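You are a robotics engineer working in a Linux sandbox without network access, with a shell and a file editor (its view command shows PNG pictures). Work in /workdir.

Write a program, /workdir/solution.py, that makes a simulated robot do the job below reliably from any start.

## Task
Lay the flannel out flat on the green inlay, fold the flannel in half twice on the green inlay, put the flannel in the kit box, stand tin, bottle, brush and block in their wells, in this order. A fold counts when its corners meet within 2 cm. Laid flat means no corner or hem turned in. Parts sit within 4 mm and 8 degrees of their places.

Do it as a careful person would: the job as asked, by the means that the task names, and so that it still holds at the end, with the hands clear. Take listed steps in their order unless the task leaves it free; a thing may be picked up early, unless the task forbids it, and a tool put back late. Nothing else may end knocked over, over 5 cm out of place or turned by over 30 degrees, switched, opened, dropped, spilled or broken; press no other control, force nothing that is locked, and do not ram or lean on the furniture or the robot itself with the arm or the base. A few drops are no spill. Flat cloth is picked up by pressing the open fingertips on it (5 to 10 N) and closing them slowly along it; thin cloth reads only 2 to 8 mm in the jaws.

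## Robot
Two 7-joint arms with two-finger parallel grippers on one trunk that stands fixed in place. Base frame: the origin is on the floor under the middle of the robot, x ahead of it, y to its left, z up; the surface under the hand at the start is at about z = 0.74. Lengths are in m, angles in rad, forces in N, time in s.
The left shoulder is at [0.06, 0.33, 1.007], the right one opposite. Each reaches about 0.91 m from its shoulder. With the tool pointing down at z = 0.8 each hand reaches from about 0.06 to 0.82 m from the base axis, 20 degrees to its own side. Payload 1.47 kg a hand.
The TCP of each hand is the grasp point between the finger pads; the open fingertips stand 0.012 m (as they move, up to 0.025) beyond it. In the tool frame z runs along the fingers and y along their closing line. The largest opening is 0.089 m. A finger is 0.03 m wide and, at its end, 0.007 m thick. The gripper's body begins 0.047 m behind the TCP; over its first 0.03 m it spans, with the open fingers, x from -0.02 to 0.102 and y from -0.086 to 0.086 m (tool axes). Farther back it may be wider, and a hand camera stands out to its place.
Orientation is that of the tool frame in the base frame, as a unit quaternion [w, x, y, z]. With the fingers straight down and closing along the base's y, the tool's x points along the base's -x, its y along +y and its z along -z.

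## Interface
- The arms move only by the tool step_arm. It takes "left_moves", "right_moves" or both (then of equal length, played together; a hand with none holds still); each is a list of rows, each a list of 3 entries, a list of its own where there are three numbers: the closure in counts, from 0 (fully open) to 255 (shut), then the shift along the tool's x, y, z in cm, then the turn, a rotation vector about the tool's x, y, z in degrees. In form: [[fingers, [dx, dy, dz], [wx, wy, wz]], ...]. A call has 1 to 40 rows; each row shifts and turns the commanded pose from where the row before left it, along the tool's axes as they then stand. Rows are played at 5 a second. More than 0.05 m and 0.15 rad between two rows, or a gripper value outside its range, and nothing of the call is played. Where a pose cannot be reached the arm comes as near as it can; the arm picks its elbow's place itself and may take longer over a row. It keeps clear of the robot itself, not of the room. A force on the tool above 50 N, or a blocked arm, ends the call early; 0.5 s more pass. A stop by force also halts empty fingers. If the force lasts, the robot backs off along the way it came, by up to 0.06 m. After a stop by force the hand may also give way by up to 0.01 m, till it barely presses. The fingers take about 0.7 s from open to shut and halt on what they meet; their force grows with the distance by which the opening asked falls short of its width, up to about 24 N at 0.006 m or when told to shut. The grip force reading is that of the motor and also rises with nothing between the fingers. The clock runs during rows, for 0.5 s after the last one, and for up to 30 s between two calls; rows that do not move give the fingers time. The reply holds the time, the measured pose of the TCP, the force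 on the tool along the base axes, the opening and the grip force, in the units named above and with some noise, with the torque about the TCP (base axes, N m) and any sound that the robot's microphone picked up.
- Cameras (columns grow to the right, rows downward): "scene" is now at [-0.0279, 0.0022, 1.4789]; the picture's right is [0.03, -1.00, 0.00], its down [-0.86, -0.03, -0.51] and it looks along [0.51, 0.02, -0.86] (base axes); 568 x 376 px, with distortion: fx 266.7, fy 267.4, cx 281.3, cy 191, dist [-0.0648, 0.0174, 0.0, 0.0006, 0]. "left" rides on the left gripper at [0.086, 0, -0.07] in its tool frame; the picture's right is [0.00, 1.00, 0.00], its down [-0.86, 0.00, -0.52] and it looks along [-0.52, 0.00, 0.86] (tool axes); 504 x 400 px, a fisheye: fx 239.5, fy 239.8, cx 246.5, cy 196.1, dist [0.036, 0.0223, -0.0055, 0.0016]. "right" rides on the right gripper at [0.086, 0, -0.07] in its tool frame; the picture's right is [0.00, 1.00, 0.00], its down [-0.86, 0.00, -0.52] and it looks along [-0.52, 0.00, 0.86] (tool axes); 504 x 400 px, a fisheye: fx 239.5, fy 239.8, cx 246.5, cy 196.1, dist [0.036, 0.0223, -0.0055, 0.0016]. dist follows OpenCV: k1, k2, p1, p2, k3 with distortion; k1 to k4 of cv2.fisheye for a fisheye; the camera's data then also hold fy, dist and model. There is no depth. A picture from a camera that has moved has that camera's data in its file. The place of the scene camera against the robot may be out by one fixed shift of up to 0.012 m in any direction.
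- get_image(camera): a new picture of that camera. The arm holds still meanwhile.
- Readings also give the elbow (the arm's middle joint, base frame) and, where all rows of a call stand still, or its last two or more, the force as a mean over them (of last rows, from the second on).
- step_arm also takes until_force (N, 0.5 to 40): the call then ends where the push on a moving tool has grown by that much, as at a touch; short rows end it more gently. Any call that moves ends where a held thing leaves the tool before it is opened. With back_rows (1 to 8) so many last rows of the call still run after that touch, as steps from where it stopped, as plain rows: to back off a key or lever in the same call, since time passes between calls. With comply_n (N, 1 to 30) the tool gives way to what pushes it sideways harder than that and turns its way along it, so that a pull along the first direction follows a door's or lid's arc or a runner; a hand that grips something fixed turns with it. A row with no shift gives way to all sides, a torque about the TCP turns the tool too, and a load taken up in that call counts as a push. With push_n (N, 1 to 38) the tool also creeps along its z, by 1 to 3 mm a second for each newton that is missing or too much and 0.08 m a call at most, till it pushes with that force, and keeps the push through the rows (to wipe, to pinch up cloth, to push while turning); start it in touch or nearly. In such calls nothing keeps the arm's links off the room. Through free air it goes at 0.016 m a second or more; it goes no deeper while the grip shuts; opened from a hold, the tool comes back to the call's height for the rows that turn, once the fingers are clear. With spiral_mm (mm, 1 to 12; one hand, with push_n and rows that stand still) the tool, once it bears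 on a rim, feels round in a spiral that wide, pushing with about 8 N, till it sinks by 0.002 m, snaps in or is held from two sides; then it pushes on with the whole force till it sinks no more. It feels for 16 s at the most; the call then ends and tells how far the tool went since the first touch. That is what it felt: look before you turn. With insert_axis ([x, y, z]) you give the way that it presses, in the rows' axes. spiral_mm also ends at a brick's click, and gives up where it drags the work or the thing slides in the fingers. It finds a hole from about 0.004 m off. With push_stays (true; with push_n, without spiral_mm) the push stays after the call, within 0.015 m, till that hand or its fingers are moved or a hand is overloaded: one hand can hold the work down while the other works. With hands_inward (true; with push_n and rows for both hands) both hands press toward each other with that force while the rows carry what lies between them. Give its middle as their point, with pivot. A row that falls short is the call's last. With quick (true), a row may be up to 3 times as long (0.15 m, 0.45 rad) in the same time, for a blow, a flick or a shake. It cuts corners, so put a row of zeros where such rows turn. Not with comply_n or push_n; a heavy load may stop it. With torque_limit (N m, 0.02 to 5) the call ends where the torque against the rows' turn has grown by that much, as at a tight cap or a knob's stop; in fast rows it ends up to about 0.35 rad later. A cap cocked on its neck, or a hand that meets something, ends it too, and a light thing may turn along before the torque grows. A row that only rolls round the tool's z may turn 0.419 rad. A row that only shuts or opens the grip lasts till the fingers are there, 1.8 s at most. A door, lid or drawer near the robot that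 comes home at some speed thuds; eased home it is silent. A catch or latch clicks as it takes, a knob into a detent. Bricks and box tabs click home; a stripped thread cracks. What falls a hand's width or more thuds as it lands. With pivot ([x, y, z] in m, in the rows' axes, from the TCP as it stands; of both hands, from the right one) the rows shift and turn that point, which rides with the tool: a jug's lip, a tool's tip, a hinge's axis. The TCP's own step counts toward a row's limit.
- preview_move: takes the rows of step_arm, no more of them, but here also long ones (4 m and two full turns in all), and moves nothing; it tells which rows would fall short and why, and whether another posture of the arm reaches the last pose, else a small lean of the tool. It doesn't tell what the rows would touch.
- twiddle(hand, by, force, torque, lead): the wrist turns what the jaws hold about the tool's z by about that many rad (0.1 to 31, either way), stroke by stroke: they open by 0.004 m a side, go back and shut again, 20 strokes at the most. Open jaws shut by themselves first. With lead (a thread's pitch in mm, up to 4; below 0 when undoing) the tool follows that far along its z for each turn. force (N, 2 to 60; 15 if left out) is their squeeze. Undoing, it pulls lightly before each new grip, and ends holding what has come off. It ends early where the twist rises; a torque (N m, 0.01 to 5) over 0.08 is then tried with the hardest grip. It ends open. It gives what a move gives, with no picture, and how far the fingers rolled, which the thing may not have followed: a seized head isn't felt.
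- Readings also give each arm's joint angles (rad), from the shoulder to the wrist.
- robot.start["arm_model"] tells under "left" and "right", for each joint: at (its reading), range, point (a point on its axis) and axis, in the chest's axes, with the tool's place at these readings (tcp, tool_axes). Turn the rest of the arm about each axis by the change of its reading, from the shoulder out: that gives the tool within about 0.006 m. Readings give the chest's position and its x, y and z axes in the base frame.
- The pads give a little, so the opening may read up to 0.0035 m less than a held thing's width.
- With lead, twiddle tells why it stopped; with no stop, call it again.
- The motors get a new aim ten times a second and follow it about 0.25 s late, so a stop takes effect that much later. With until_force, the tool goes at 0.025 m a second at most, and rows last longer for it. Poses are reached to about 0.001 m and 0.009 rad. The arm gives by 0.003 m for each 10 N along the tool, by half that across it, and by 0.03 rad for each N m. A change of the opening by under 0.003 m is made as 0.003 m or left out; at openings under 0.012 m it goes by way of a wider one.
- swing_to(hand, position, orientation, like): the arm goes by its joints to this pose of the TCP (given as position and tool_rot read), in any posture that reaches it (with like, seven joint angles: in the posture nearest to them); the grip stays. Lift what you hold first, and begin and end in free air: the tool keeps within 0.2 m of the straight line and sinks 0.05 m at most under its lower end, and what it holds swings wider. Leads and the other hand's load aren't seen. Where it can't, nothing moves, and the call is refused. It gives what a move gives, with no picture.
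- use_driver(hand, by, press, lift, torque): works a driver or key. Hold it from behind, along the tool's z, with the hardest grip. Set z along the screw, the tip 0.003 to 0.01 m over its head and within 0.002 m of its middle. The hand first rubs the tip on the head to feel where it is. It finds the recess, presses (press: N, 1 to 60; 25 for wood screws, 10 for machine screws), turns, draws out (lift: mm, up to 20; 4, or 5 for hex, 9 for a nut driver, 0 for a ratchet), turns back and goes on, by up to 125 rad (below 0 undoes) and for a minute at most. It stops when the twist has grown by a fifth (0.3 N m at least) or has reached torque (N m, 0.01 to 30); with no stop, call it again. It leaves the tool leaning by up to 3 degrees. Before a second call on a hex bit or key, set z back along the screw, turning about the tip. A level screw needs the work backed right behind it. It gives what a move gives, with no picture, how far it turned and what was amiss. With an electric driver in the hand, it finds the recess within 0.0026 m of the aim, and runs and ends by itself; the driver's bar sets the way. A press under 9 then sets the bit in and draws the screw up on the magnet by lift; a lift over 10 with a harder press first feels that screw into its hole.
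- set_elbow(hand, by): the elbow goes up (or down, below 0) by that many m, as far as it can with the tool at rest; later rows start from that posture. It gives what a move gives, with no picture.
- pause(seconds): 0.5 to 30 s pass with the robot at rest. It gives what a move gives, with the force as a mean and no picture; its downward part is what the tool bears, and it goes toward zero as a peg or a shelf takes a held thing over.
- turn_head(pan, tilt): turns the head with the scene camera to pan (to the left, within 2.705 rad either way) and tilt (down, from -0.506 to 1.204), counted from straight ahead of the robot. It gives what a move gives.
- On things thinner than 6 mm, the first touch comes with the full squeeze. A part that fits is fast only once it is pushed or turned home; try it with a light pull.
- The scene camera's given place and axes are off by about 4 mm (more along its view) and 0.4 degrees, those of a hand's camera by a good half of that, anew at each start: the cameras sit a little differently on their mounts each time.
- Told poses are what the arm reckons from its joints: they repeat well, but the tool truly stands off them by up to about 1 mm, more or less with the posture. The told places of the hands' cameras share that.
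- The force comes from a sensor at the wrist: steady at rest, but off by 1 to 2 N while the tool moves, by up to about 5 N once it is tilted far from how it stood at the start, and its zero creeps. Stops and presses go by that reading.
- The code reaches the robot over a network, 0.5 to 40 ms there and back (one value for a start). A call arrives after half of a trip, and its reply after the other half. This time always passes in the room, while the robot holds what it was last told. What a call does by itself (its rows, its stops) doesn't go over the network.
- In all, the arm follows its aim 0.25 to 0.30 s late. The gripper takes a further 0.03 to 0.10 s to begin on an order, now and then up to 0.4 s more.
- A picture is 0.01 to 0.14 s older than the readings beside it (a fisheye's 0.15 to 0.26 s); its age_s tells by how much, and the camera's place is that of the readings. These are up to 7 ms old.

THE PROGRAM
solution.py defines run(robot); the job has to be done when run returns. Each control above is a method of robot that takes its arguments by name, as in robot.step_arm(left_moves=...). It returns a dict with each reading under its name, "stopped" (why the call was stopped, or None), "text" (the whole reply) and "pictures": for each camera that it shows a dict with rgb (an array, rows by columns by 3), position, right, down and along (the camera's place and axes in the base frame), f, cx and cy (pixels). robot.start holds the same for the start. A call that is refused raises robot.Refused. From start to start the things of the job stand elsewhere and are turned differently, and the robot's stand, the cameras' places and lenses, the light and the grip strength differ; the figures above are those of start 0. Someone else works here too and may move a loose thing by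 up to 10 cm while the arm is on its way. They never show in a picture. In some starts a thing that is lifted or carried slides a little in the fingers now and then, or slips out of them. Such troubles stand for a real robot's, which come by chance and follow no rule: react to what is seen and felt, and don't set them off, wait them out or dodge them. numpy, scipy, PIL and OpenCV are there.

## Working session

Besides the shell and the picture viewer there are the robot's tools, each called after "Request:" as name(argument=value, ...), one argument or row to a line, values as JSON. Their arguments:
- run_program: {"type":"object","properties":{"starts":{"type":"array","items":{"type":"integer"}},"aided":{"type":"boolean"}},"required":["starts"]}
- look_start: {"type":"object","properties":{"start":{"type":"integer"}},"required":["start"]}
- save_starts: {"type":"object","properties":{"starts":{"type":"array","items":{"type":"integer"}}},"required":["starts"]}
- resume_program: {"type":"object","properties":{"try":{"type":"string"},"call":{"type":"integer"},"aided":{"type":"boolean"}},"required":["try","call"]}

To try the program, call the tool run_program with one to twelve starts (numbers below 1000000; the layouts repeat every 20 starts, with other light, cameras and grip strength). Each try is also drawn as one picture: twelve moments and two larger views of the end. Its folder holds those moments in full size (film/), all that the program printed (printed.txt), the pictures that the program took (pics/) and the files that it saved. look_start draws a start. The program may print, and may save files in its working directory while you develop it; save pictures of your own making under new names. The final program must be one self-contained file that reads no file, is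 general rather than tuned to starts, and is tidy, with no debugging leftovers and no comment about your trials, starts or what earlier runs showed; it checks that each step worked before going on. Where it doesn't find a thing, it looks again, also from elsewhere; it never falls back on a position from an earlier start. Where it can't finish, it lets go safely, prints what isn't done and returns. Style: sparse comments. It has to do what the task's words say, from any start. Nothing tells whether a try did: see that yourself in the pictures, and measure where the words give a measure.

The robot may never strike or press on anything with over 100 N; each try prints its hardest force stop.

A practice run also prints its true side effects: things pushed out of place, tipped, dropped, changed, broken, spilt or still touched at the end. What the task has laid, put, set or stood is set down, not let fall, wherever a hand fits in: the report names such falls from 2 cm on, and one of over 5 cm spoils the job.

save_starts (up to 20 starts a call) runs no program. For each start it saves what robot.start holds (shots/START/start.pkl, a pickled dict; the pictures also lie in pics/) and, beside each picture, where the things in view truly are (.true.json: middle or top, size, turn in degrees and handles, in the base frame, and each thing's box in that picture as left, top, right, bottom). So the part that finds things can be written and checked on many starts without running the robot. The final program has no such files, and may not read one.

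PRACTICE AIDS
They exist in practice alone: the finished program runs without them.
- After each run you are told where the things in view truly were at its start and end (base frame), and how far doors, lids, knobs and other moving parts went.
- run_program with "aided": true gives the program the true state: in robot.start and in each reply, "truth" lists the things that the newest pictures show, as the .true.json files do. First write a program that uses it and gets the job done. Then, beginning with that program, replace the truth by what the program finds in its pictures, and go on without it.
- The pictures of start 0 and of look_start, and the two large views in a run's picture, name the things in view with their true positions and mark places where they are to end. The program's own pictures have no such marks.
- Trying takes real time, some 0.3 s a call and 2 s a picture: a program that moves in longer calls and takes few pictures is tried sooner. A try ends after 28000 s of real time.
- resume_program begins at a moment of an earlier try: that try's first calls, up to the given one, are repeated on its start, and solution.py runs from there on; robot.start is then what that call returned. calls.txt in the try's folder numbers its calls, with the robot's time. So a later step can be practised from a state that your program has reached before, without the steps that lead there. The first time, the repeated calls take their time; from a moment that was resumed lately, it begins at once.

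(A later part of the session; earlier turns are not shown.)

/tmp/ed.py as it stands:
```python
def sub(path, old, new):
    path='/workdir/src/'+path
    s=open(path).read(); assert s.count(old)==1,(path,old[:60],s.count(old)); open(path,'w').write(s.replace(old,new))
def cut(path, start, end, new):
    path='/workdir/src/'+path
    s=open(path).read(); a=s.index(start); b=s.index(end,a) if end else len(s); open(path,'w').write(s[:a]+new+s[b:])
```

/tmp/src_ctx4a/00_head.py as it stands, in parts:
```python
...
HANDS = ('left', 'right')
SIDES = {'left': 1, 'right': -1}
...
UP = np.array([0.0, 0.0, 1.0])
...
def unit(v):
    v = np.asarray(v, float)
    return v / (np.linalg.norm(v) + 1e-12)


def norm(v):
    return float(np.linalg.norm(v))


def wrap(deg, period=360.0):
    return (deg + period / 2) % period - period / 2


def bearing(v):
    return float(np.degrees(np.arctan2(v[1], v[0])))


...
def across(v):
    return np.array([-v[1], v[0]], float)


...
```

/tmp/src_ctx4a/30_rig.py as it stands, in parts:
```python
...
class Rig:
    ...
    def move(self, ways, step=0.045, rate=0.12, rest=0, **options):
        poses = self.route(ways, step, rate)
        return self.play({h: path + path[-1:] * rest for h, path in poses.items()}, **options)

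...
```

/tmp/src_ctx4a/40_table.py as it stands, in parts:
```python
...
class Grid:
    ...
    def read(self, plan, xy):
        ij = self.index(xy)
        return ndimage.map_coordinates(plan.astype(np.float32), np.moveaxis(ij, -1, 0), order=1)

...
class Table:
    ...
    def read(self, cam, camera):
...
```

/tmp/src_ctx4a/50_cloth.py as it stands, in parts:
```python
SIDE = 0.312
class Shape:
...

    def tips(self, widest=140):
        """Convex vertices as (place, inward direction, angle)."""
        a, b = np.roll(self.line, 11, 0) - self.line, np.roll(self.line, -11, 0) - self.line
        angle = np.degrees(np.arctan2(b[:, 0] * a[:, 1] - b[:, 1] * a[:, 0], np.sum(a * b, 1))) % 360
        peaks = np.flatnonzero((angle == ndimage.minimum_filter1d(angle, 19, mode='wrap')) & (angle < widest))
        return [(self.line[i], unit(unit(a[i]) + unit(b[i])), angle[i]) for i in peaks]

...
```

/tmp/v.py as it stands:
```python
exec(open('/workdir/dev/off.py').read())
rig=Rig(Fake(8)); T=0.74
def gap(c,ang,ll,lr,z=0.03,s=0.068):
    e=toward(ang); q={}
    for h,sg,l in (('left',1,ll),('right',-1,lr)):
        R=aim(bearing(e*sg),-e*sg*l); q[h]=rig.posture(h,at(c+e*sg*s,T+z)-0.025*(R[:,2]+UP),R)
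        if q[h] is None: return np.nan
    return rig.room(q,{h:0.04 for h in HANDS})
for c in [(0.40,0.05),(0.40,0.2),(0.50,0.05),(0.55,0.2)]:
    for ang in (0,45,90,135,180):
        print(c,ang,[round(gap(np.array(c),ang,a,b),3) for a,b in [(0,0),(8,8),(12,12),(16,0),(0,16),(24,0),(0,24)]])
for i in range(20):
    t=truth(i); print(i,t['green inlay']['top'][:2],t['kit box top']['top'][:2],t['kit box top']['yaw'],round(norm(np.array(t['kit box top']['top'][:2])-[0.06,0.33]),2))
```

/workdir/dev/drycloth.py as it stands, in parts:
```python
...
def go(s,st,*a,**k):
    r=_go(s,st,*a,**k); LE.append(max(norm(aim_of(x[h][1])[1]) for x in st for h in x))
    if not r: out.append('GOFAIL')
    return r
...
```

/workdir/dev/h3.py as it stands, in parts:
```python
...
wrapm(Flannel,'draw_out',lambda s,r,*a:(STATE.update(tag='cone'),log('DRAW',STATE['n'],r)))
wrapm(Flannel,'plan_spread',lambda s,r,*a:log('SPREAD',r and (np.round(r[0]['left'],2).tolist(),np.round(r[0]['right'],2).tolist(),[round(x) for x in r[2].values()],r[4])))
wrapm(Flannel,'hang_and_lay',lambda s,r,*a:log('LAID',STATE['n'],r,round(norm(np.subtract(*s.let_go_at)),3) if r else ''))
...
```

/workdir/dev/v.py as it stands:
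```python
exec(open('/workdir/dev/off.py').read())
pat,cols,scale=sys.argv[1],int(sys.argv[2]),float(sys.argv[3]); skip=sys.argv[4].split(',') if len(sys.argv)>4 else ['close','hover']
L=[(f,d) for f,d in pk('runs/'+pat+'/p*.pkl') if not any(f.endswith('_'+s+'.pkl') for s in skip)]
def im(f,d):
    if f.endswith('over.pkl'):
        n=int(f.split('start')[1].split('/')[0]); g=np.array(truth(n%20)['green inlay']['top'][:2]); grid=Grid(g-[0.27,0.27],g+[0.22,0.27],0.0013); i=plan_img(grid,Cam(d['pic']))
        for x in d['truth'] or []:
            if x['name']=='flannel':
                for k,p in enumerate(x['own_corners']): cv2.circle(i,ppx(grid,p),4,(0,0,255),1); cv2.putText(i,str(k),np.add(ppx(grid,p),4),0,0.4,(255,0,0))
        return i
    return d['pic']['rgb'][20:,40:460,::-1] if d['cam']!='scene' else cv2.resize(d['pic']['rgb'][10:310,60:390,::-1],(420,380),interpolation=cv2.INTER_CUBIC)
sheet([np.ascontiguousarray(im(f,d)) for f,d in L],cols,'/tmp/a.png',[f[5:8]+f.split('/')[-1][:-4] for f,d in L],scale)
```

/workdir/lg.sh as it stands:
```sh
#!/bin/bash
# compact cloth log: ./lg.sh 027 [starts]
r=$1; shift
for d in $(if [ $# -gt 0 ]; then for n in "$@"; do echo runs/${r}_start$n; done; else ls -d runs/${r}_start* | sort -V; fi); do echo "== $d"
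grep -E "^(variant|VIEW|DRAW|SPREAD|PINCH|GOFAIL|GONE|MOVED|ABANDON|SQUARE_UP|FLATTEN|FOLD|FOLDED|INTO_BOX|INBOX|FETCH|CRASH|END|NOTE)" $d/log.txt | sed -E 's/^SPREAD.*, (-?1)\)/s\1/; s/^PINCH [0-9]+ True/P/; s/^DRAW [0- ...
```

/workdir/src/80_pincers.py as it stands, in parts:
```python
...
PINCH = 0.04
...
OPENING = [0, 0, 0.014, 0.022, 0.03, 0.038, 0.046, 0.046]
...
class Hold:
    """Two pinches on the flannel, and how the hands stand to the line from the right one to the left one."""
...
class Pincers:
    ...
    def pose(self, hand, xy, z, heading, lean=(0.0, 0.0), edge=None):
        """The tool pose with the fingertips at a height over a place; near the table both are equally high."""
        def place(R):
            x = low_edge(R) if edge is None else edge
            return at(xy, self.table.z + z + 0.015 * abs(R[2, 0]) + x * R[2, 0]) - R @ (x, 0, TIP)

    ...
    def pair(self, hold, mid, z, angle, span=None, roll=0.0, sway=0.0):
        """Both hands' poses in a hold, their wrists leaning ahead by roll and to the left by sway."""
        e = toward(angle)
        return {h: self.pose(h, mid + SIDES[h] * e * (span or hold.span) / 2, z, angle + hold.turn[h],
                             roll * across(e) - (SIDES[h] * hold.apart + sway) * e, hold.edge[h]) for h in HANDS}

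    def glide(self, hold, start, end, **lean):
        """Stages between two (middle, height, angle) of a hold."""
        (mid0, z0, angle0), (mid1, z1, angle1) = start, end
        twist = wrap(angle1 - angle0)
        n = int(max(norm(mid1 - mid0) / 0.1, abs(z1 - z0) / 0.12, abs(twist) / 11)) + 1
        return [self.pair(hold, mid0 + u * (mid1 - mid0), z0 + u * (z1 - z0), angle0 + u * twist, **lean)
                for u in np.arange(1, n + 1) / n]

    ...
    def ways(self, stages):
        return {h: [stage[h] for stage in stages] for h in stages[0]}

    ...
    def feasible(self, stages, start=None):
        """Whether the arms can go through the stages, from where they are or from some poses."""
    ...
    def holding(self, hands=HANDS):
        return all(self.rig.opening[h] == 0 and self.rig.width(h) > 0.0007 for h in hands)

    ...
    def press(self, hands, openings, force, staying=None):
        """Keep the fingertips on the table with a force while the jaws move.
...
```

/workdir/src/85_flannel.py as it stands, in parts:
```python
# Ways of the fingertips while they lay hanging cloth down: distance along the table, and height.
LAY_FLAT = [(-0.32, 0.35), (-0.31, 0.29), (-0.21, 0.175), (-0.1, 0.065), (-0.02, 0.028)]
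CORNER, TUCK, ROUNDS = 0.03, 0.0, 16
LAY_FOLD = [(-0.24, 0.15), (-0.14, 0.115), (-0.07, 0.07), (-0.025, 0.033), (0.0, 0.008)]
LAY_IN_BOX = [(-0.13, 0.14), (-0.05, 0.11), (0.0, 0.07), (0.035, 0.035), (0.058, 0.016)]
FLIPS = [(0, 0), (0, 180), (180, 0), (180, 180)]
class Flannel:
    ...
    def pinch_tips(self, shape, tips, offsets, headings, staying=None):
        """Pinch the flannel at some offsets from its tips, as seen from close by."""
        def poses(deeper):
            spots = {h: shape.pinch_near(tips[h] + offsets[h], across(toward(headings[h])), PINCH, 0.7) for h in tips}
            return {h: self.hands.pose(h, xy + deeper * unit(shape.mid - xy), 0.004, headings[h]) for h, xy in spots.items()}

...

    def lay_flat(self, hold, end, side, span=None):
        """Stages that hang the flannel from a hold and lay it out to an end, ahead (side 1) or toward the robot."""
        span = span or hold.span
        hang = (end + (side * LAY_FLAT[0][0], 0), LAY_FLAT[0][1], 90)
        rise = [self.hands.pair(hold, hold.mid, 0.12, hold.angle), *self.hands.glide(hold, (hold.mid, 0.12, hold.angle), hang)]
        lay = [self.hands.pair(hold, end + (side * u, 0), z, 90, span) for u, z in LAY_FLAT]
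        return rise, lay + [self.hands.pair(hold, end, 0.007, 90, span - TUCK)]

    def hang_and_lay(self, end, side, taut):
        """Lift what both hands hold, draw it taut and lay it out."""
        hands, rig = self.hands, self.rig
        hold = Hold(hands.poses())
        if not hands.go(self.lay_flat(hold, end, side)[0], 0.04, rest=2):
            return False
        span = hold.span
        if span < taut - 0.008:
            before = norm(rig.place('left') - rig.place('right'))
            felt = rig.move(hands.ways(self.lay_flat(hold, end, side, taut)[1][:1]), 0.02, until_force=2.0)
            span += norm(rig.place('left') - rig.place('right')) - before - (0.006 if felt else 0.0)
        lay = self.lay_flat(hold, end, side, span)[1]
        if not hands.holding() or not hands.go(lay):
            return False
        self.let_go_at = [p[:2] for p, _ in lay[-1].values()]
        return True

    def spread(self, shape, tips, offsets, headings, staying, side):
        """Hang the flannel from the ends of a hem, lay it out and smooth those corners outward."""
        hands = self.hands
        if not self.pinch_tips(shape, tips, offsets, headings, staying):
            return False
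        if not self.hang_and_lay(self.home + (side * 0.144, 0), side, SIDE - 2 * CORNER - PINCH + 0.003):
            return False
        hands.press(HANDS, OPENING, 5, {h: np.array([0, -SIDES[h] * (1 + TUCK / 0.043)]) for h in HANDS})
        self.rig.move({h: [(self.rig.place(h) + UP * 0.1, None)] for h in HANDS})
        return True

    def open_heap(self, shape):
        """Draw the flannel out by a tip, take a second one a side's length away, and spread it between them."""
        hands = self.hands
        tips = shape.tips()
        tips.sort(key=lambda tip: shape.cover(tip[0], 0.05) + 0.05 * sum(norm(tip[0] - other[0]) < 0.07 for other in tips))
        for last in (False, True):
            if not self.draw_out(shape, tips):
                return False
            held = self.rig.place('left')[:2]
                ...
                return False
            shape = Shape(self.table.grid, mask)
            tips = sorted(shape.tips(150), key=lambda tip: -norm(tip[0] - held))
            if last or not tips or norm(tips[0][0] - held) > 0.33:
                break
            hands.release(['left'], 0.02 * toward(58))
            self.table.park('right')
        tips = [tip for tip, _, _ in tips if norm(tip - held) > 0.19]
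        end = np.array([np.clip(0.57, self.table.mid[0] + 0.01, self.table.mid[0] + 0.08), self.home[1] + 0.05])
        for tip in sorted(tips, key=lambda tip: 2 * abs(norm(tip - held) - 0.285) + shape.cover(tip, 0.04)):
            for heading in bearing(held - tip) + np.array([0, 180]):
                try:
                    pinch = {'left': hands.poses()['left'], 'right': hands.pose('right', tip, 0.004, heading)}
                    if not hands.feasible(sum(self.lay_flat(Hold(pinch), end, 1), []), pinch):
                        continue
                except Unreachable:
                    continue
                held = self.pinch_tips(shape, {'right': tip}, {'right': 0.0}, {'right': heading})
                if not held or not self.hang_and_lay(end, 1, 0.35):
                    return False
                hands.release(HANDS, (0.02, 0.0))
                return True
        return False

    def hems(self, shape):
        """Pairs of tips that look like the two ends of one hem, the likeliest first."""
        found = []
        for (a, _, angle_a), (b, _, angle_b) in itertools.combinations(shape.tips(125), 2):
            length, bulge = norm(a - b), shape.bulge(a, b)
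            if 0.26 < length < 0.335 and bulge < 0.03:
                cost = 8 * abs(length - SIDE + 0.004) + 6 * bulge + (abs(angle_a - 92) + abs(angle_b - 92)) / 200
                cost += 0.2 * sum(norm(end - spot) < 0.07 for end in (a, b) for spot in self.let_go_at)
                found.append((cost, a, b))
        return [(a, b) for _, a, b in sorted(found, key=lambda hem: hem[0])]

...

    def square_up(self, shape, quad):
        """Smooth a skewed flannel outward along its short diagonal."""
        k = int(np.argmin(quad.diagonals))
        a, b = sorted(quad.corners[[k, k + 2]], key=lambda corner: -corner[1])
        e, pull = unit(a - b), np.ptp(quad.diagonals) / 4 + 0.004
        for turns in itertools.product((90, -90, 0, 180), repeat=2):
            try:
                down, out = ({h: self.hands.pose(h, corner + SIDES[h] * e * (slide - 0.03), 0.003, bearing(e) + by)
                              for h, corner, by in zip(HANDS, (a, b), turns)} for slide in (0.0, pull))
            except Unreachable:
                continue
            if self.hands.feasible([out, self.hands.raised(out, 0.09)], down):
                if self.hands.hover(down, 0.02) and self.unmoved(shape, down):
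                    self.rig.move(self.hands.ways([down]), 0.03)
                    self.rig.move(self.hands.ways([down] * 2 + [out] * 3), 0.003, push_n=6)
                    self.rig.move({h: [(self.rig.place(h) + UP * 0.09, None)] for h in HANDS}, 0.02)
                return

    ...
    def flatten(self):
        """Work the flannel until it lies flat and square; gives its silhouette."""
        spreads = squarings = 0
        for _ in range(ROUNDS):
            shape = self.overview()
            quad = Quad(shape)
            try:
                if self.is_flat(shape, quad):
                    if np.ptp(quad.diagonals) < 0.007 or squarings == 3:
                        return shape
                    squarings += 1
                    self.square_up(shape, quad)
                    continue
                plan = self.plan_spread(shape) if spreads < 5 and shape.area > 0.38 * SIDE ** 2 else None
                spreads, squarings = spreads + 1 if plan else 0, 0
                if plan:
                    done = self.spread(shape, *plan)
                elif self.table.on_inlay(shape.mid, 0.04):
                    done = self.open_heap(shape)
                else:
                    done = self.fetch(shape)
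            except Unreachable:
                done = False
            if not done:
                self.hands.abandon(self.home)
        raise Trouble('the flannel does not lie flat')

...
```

View /tmp/a.png

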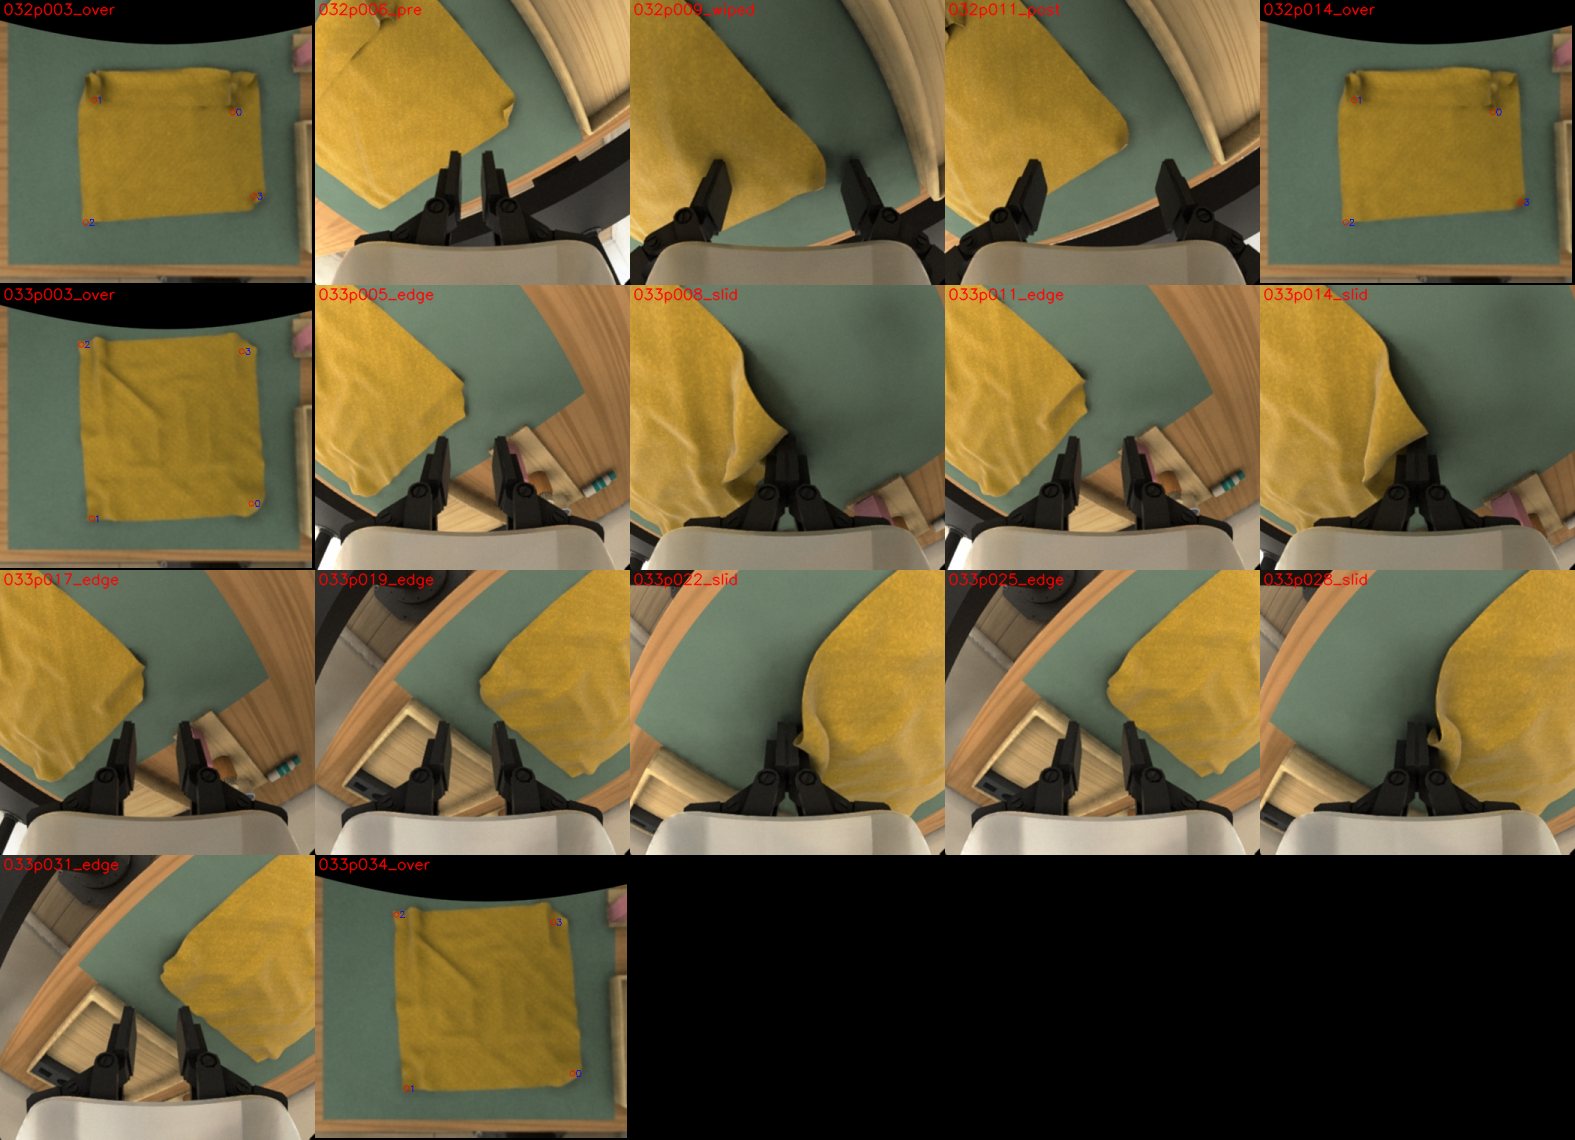

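```bash
cd /workdir; ./lg.sh 027 | cut -c1-170; python3 dev/v.py '027_start8' 5 0.75 hover
```

```text
== runs/027_start0
variant 0.03 0 
 6 a.27 [190,247,357,47] [380,198] b77 s21 .26 d [106,181,232,60,287,56]  P [32] D P [23] D P [23] 
 37 a.67 [323,303,137,339] [446,309] b29 s20 .65 d [243,279,290,96,378,165]  SPREAD None P [2] D P [32] 
 57 a.68 [288,299,140,355] [433,330] b22 s13 .66 d [282,278,299,136,435,195]  s-1 P [23,0.0101] 
 72 a.84 [291,269,313,266] [417,389] b11 s28 .81 d [247,248,308,301,421,351] tuck [15,39,36,5] s1 P [29,2] 
 86 a.88 [310,273,292,292] [424,401] b22 s19 .86 d [262,254,299,299,426,356] tuck [10,23,42,3] s-1 P [2,29] 
 101 a.97 [301,309,310,308] [437,432] b20 s13 .94 d [291,289,308,284,417,412] tuck [3,25,18,8] 
== runs/027_start1
variant 0.04 0 
 7 a.28 [234,186,310,29] [324,237] b31 s22 .26 d [106,170,206,128,275,79]  P [2] D P [31] 
 28 a.45 [83,324,326,259] [406,223] b21 s20 .44 d [266,304,278,232,408,46]  SPREAD None GONE left [0.557,0.01] DRAW 30 False ABANDON 30 
 33 a.45 [77,332,329,258] [409,225] b24 s21 .44 d [266,304,278,232,408,46]  SPREAD None P [17] D P [24] 
 54 a.36 [230,247,151,366] [467,194] b42 s20 .35 d [305,119,193,261,423,89]  P [24] D P [2] 
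 77 a.57 [302,309,89,364] [442,289] b27 s15 .55 d [247,142,288,258,388,191]  s-1 P [24,24] 
 92 a.91 [311,286,285,304] [427,411] b12 s8 .87 d [308,252,269,286,395,392] tuck [1,11,19,34] 
== runs/027_start2
variant 0.03 0.02 
 4 a.29 [290,167,29,363] [377,177] b86 s31 .28 d [125,162,202,182,279,97]  P [2] D P [2] 
 24 a.52 [295,322,27,409] [434,312] b13 s14 .52 d [304,309,308,271,434,33]  s-1 P [24,24] 
 39 a.53 [300,305,89,359] [444,266] b14 s8 .52 d [304,299,293,260,440,46]  s-1 P [0.0105,24] 
 53 a.93 [315,276,298,316] [441,410] b23 s17 .92 d [294,292,294,270,433,379] tuck [33,7,22,1] s1 P [24,24] 
 69 a.86 [301,263,310,275] [411,403] b9 s11 .82 d [286,307,258,259,400,383] tuck [24,5,1,22] s1 P [2,17] 
 84 a.94 [313,298,290,311] [437,419] b30 s22 .92 d [306,291,255,280,418,380] tuck [12,6,9,45] 
== runs/027_start3
variant 0.04 0.02 
 4 a.29 [249,172,36,295] [307,192] b46 s28 .28 d [90,179,232,162,269,141]  P [32] D P [19] D P [49] 
 35 a.37 [126,330,374,192] [455,170] b108 s26 .36 d [175,289,168,203,361,132]  P [27] D P [24] 
 56 a.47 [185,300,114,313] [367,309] b10 s36 .46 d [146,306,146,249,381,160]  s-1 P [19,16] 
 70 a.97 [298,302,313,308] [441,422] b6 s5 .93 d [292,294,308,306,439,408] tuck [7,1,7,2] s1 P [19,19] 
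 84 a.92 [310,281,299,306] [424,422] b17 s14 .89 d [301,278,262,298,405,400] tuck [17,3,6,22] s1 P [19,24] 
 98 a.88 [313,312,290,260] [429,399] b34 s24 .84 d [303,247,235,258,363,372] tuck [22,5,11,65] 
== runs/027_start4
variant 0.03 0 
 9 a.28 [320,125,78,400] [414,168] b131 s27 .27 d [105,153,190,82,258,56]  P [19] D P [68] D P [19] 
 45 a.31 [257,139,171,290] [387,158] b37 s19 .3 d [79,285,280,71,323,15]  P [28] D P [31] 
 66 a.44 [276,289,15,403] [415,286] b10 s17 .44 d [267,279,264,219,426,61]  s-1 P [25,28] 
 80 a.83 [313,246,282,290] [411,388] b18 s13 .8 d [203,307,275,268,414,325] tuck [38,5,31,20] SPREAD None P [25] D P [43] D P [25] 
 115 a.33 [349,171,273,187] [458,197] b27 s12 .33 d [149,273,263,158,419,35]  P [25] D P [28] 
 136 a.29 [16,449,260,248] [436,255] b12 s17 .29 d [234,254,236,214,419,43]  
== runs/027_start5
variant 0.03 0 
 7 a.30 [213,254,361,38] [386,213] b71 s23 .3 d [112,199,247,71,305,47]  P [2] D P [2] D P [36] 
 39 a.36 [452,21,196,359] [471,188] b40 s16 .36 d [297,137,155,284,432,25]  P [28] D P [28] 
 59 a.43 [16,385,274,292] [401,283] b22 s20 .42 d [278,281,263,274,422,23]  SPREAD None P [28] D P [92] 
 79 a.36 [261,245,14,389] [398,245] b6 s23 .36 d [279,230,229,250,421,34]  P [16] D P [28] 
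 100 a.45 [252,175,168,305] [383,227] b13 s41 .44 d [189,209,119,274,393,96]  SPREAD None P [28] D P [24] 
 120 a.50 [235,268,117,314] [387,276] b10 s22 .48 d [230,285,146,295,427,142]  
== runs/027_start6
variant 0.04 0 
 6 a.30 [203,235,325,46] [346,216] b49 s18 .29 d [112,192,244,64,294,57]  P [31] D P [2] D P [2] 
 38 a.73 [303,312,151,347] [437,343] b10 s11 .71 d [303,299,291,147,436,201] tuck [138,8,4,6] s-1 P [2,2] 
 52 a.94 [304,296,310,300] [437,418] b22 s16 .9 d [231,280,307,297,419,364] tuck [4,10,51,26] s1 P [2,2] 
 66 a.96 [306,303,315,294] [430,432] b26 s18 .92 d [242,269,298,288,417,354] tuck [22,19,55,21] SPREAD None P [2] D P [2] D P [23] 
 98 a.42 [247,243,139,416] [470,248] b113 s36 .41 d [289,45,234,99,322,206]  SPREAD None P [31] D P [35] D P [23] 
 131 a.51 [333,78,252,282] [342,308] b13 s19 .49 d [225,268,241,113,344,219]  
== runs/027_start7
variant 0.03 0.02 
 6 a.26 [217,187,300,44] [326,216] b33 s14 .25 d [111,156,188,113,267,69]  P [19] D P [19] 
 26 a.52 [320,309,5,443] [439,309] b10 s10 .51 d [297,306,289,287,428,20]  s-1 P [34,87] 
 41 a.54 [325,297,175,290] [464,228] b22 s9 .53 d [287,285,276,260,436,31]  s-1 P [23,27] 
 55 a.51 [328,249,122,336] [448,228] b30 s12 .5 d [239,272,277,224,420,17]  SPREAD None P [23] D P [27] 
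 75 a.43 [293,282,15,415] [403,283] b8 s21 .42 d [271,296,281,258,429,23]  s-1 P [3,27] 
 90 a.51 [316,266,166,270] [432,223] b15 s29 .5 d [256,284,280,232,424,27]  
== runs/027_start8
variant 0.04 0.02 
 6 a.31 [247,195,38,300] [313,215] b33 s25 .3 d [103,163,248,105,263,103]  P [2] D P [2] 
 27 a.62 [295,314,86,382] [439,322] b8 s5 .61 d [308,297,295,212,448,102]  s-1 P [24,24] 
 41 a.90 [304,267,293,317] [429,404] b15 s12 .87 d [269,282,304,281,427,374] tuck [25,6,21,14] s1 P [24,2] 
 54 a.96 [307,308,309,298] [436,428] b17 s12 .93 d [278,302,278,265,404,389] tuck [31,1,8,32] s1 P [0.0104,2] 
 68 a.98 [309,314,307,299] [444,424] b15 s11 .94 d [284,305,278,274,419,386] tuck [30,2,7,27] SPREAD None P [2] D P [28] 
 88 a.74 [295,304,175,325] [418,355] b20 s14 .71 d [272,281,281,146,420,227] tuck [102,15,27,13] 
== runs/027_start9
variant 0.03 0 
 6 a.32 [250,223,313,23] [324,256] b37 s26 .29 d [93,179,213,101,269,57]  P [43] D P [23] D P [23] 
 37 a.64 [271,318,149,326] [434,314] b17 s23 .62 d [157,268,252,295,425,192]  s-1 P [2,2] 
 52 a.96 [302,297,311,307] [434,427] b23 s16 .92 d [287,286,308,286,433,391] tuck [34,6,2,8] s-1 P [23,29] 
 66 a.93 [296,286,310,313] [422,429] b27 s18 .89 d [283,287,307,274,422,391] tuck [38,5,7,7] s-1 P [2,23] 
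 80 a.95 [298,296,311,310] [435,424] b23 s16 .91 d [281,287,295,287,429,383] tuck [34,5,8,7] s-1 P [23,23] 
 94 a.86 [305,243,300,319] [409,413] b30 s21 .83 d [264,284,283,238,390,363] tuck [42,5,21,14] 
```

View /tmp/a.png

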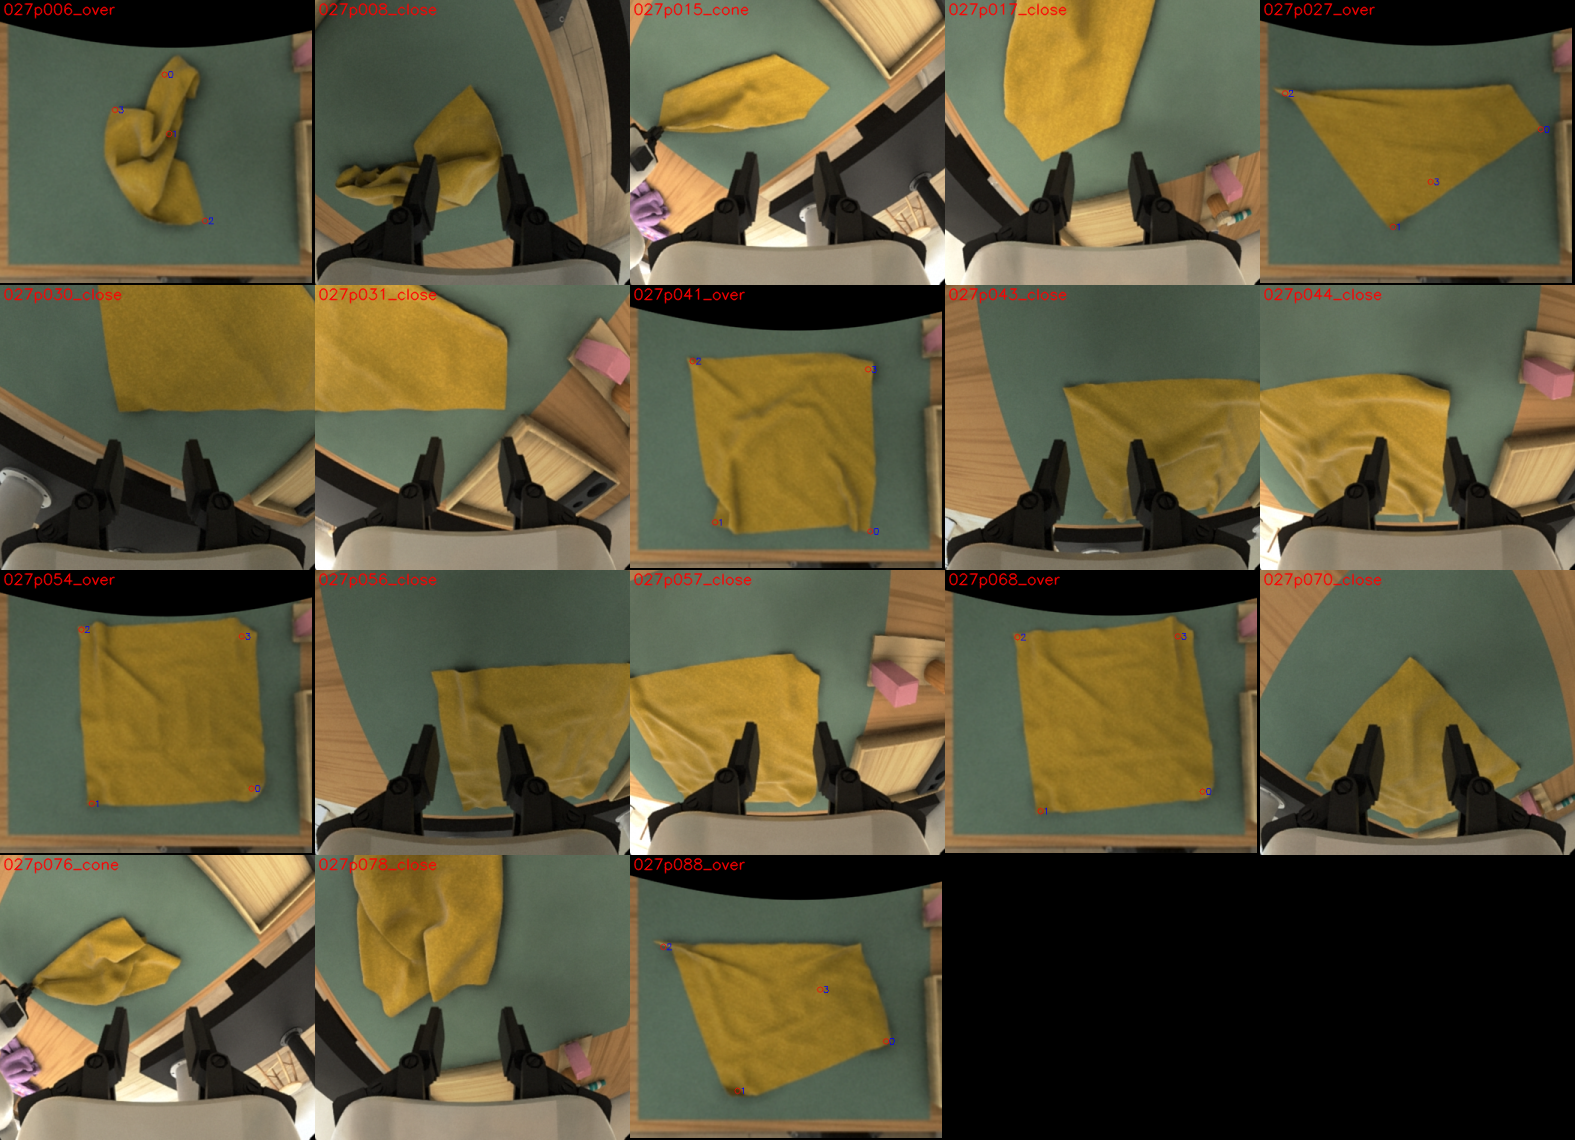

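```bash
cd /workdir; cp -r src /tmp/src_ctx5a; cat /tmp/ed.py; cat > /tmp/e.py <<'E'
exec(open('/tmp/ed.py').read())
F='85_flannel.py'
sub(F,"""LAY_FLAT = [(-0.32, 0.35), (-0.31, 0.29), (-0.21, 0.175), (-0.1, 0.065), (-0.02, 0.028)]
CORNER, TUCK, ROUNDS = 0.03, 0.0, 16
""","""LAY_FLAT = [(-0.41, 0.345), (-0.4, 0.3), (-0.27, 0.245), (-0.19, 0.165), (-0.09, 0.068), (-0.02, 0.028)]
CORNER, ROUNDS = 0.042, 16
""")
cut(F,"    def lay_flat(self","    def open_heap(self",'''    def lay_flat(self, hold, end, side, span=None):
        """Stages that hang the flannel from a hold and lay it out to an end, ahead (side 1) or toward the robot."""
        span = span or hold.span
        first = np.clip(end[0] + side * LAY_FLAT[0][0], 0.24, 0.76)
        scale = abs(first - end[0]) / -LAY_FLAT[0][0]
        hang = (np.array([first, end[1]]), LAY_FLAT[0][1], 90)
        rise = [self.hands.pair(hold, hold.mid, 0.12, hold.angle), *self.hands.glide(hold, (hold.mid, 0.12, hold.angle), hang)]
        lay = [self.hands.pair(hold, end + (side * u * scale ** (u < -0.25), 0), z, 90, span) for u, z in LAY_FLAT]
        return rise, lay + [self.hands.pair(hold, end, 0.007, 90, span)]

    def hang_and_lay(self, end, side, slack):
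        """Lift what both hands hold, take up the slack between them and lay it out."""
        hands, rig = self.hands, self.rig
        hold = Hold(hands.poses())
        if not hands.go(self.lay_flat(hold, end, side)[0], 0.04, rest=2):
            return False
        span = hold.span
        if slack > 0.008:
            before = norm(rig.place('left') - rig.place('right'))
            felt = rig.move(hands.ways(self.lay_flat(hold, end, side, span + slack)[1][:1]), 0.02, until_force=2.0)
            span += norm(rig.place('left') - rig.place('right')) - before - (0.006 if felt else 0.0)
        lay = self.lay_flat(hold, end, side, span)[1]
        if not hands.holding() or not hands.go(lay):
            return False
        self.let_go_at = [p[:2] for p, _ in lay[-1].values()]
        return True

    def spread_end(self, side):
        middle = np.clip(0.46 + 0.08 * side, self.table.mid[0] - 0.06, self.table.mid[0] + 0.06)
        return np.array([middle + side * 0.113, self.home[1]])

    def spread(self, shape, tips, inward, headings, side):
        """Hang the flannel from the ends of a hem, lay it out and smooth those corners outward."""
        hands = self.hands
        if not self.pinch_tips(shape, tips, {h: CORNER * inward[h] for h in HANDS}, headings, inward):
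            return False
        if not self.hang_and_lay(self.spread_end(side), side, SIDE - 0.004 - norm(tips['left'] - tips['right'])):
            return False
        hands.press(HANDS, OPENING, 5, {h: unit((-side, -SIDES[h])) for h in HANDS})
        self.rig.move({h: [(self.rig.place(h) + UP * 0.1, None)] for h in HANDS})
        return True

''')
sub(F,"""not self.hang_and_lay(end, 1, 0.35):""","""not self.hang_and_lay(end, 1, 0.37 - norm(tip - self.rig.place('left')[:2])):""")
sub(F,"""                held = self.pinch_tips(shape, {'right': tip}, {'right': 0.0}, {'right': heading})
                if not held or not self.hang_and_lay(end, 1, 0.37 - norm(tip - self.rig.place('left')[:2])):""","""                if not self.pinch_tips(shape, {'right': tip}, {'right': 0.0}, {'right': heading}):
                    return False
                if not self.hang_and_lay(end, 1, 0.35 - Hold(hands.poses()).span):""")
sub(F,"""end = np.array([np.clip(0.57, self.table.mid[0] + 0.01, self.table.mid[0] + 0.08), self.home[1] + 0.05])""","""end = np.array([np.clip(0.57, self.table.mid[0] + 0.01, self.table.mid[0] + 0.1), self.home[1] + 0.05])""")
cut(F,"    def hems(self","    def square_up(self",'''    def hems(self, shape, quad):
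        """Pairs of tips that look like the two ends of one hem, the likeliest first."""
        tips = shape.tips(130)
        if shape.area > 0.75 * SIDE ** 2:
            tips = [(shape.nearest(corner), unit(quad.mid - corner), 90 + 2500 * norm(shape.nearest(corner) - corner))
                    for corner in quad.corners]
        found = []
        for a, b in itertools.combinations(tips, 2):
            length, bulge = norm(a[0] - b[0]), shape.bulge(a[0], b[0])
            if 0.23 < length < 0.335 and bulge < 0.04:
                cost = 8 * abs(length - SIDE + 0.004) + 6 * bulge + (abs(a[2] - 92) + abs(b[2] - 92)) / 200
                cost += 0.2 * sum(norm(end[0] - spot) < 0.07 for end in (a, b) for spot in self.let_go_at)
                found.append((cost, a, b))
        return [(a, b) for _, a, b in sorted(found, key=lambda hem: hem[0])]

    def plan_spread(self, shape, quad):
        """The likeliest hem that the hands can take, as the arguments of spread."""
        hands = self.hands
        for ends in self.hems(shape, quad):
            for a, b in sorted((ends, ends[::-1]), key=lambda pair: pair[1][0][1] - pair[0][0][1]):
                e = unit(a[0] - b[0])
                side = 1 if across(e) @ (shape.mid - a[0]) > 0 else -1
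                tips, inward = {'left': a[0], 'right': b[0]}, {}
                for hand, (_, _, angle) in zip(HANDS, (a, b)):
                    slant = np.radians(np.clip(angle, 50, 90) / 2)
                    inward[hand] = side * across(e) * np.sin(slant) - SIDES[hand] * e * np.cos(slant)
                for flips in FLIPS if abs(wrap(bearing(e) - 90)) < 115 else []:
                    headings = {h: bearing(-inward[h]) + flip for h, flip in zip(HANDS, flips)}
                    try:
                        wide, shut = ({h: hands.pose(h, tips[h] + depth * inward[h], 0.004, headings[h]) for h in HANDS}
                                      for depth in (CORNER, CORNER + PINCH / 2))
                        stages = self.lay_flat(Hold(shut), self.spread_end(side), side)
                    except Unreachable:
                        continue
                    if hands.feasible([shut, *stages[0], *stages[1]], wide):
                        return tips, inward, headings, side
        return None

''')
sub(F,"self.plan_spread(shape) if","self.plan_spread(shape, quad) if")
sub('50_cloth.py',"    def tips(self","    def nearest(self, xy):\n        return self.line[np.argmin(np.linalg.norm(self.line - xy, axis=1))]\n\n    def tips(self")
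E
python3 /tmp/e.py; sed -i "s/\[round(x) for x in r\[2\].values()\],r\[4\]/[round(x) for x in r[2].values()],r[3]/" dev/h3.py; cat dev/drycloth.py | head -80
```

```text
def sub(path, old, new):
    path='/workdir/src/'+path
    s=open(path).read(); assert s.count(old)==1,(path,old[:60],s.count(old)); open(path,'w').write(s.replace(old,new))
def cut(path, start, end, new):
    path='/workdir/src/'+path
    s=open(path).read(); a=s.index(start); b=s.index(end,a) if end else len(s); open(path,'w').write(s[:a]+new+s[b:])
import sys,time
exec(open('/workdir/dev/dry.py').read())
src=open('/workdir/dev/plancheck.py').read(); exec(src[src.index('FULL='):src.index('for n in')])
def poly(t,P):
    m=np.zeros(t.grid.shape,np.uint8); cv2.fillPoly(m,[np.int32(np.round(t.grid.index(np.array(P))))[:,::-1]],1); return Shape(t.grid,m>0)
def rect(t,c,a,b,ang,skew=0): return poly(t,[c+toward(ang)*u*a/2+across(toward(ang))*(v*b/2+u*skew) for u,v in((1,1),(-1,1),(-1,-1),(1,-1))])
Flannel.closer=lambda s,shape,h,tip:(shape,tip); Flannel.unmoved=lambda *a:True
_ab=Pincers.abandon
def ab(s,h): out.append('ABANDON'); _ab(s,h)
Pincers.abandon=ab
_go=Pincers.go
def go(s,st,*a,**k):
    r=_go(s,st,*a,**k); LE.append(max(norm(aim_of(x[h][1])[1]) for x in st for h in x))
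    if not r: out.append('GOFAIL')
    return r
Pincers.go=go
import os
if os.environ.get('WHY'):
    _re=Rig.rehearse
    def re(s,poses,q=None,cl=None):
        g,e=_re(s,poses,q,cl)
        if cl and g<=0.006:
            qq=dict(q); op=dict(s.opening)
            for k,stage in enumerate(zip(*poses.values())):
                bad=None
                for h,(p,R,w) in zip(poses,stage):
                    x=s.chain[h].solve(p,R,qq[h],rounds=10); op[h]=w
                    if x is None or not s.chain[h].allows(x): bad=('limit',h,x if x is None else np.round(x,2)); break
                    qq[h]=x
                    if cl(h,x,w)<=0.006: bad=('scene',h)
                if not bad and s.off_wall('right',qq['right'])<=0.002: bad=('wall',np.round(qq['right'],2))
                if not bad and s.room(qq,op)<=0.006: bad=('arms',)
                if bad: print('   why',n,len(out),k,'/',len(poses[h]),round(g,3),*bad,[np.round(x[0],2) for x in stage]); break
        return g,e
    Rig.rehearse=re
    _fl=Rig.fly
    def fl(s,ways,**k):
        a={h:(np.round(s.place(h),2),round(aim_of(s.axes(h))[0])) for h in HANDS}; x=_fl(s,ways,**k)
        if not x: print('   nofly',n,len(out),a,{h:(np.round(w[-1][0],2),round(aim_of(w[-1][1])[0])) for h,w in ways.items()})
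        return x
    Rig.fly=fl
    _rc=Rig.reach
    def rc(s,h,place,hd,lean=(0,0),along=None):
        try: return _rc(s,h,place,hd,lean,along)
        except Unreachable:
            if along is None: print('   unreach',n,len(out),h,np.round(place(aim(hd,lean)),2),round(hd))
            raise
    Rig.reach=rc
for n in (map(int,sys.argv[1:]) if sys.argv[1:] else range(20)):
    r=Dry(n); rig=Rig(r); t=Table(rig); t.survey(t.read(Cam(r.start['pictures']['scene']),'scene')); t.park(); tr=truth(n); sc=Scene(t); t.look=lambda h:True
    c=np.array(tr['kit box']['centre'][:2]); k=np.array(tr['kit box top']['top'][:2]); sc.box=Box(c,bearing(c-k)-90,t.z)
    sc.things={k.name:true_thing(k,tr[FULL[k.name]],n) for k in KINDS}; out=[]; f=Flannel(sc); G=t.mid; H=f.home; t0=time.time()
    def step(name,fn,shape,xy=H,h=0.42):
        global cloth_plan,LE
        LE=[0]; cloth_plan=lambda *a:(shape.mask,np.ones_like(shape.mask)); f.overview(xy,h); ta=r.t
        try: x=fn(shape)
        except Unreachable: x='UNREACH'
        out.append('%s%s(%d,%ds)'%(name,'' if x is True or isinstance(x,np.ndarray) or x is None else ' '+str(x).upper(),max(LE),r.t-ta))
    def heap(s):
        global cloth_plan
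        A=H+(-0.12,-0.16)+0.45*toward(58); cone=poly(t,[A,A-toward(75)*0.27,A-toward(58)*0.39,A-toward(42)*0.28]); cloth_plan=lambda *a:(cone.mask,None); return f.open_heap(s)
    def spread(away):
        def fn(s):
            f.let_go_at=[p for p,_,_ in s.tips() if (p-s.mid)@toward(away)>0]; f_h=f.hems; f.hems=lambda s:f_h(s)[:1 if s.area>0.07 else 2]; plan=f.plan_spread(s); f.hems=f_h
            return bool(plan) and f.spread(s,*plan)
        return fn
    step('heap',heap,poly(t,[G+(-0.18,-0.05),G+(-0.05,0.07),G+(0.13,0),G+(0,-0.05)]))
    for nm,away,ang in(('near',0,0),('far',180,0),('L',-60,30),('R',60,-30),): step(nm,spread(away),rect(t,H,.312,.312,ang) if ang==0 else rect(t,H+(0.02,0),.312,.312,ang))
    E=np.array([np.clip(0.57,G[0]+0.01,G[0]+0.08),H[1]+0.05]); step('tri',spread(0),poly(t,[E+(0,0.21),E+(-0.225,0),E+(0,-0.21)]))
    for sk in(0.01,-0.01): step('sq',lambda s:f.square_up(s,Quad(s)) or (r.t-0>0),rect(t,H,.312,.312,0,sk))
    step('f1',f.fold_once,rect(t,H,.312,.312,3))
    c=H+(0.01,0); step('f2',f.fold_twice,rect(t,c,.312,.158,25),c)
    c=H+(0.035,-0.05); step('box',f.into_box,rect(t,c,.16,.16,0),c,0.26); b=sc.box.world(Box.BAY); step('in',lambda s:bool(f.is_in_box(s)),rect(t,b,.16,.16,sc.box.yaw),b,0.3)
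    step('fetch',lambda s:f.fetch(s) or f.hands.holding(['right']),rect(t,b,.16,.16,sc.box.yaw),b); _ab(f.hands,H)
    print(n,np.round(G,2),round(H[1]-G[1],2),' '.join(out),'short',r.short,'gap %.3f'%r.worst,'sw',r.swings,'%.0fs'%(time.time()-t0),flush=True)
```

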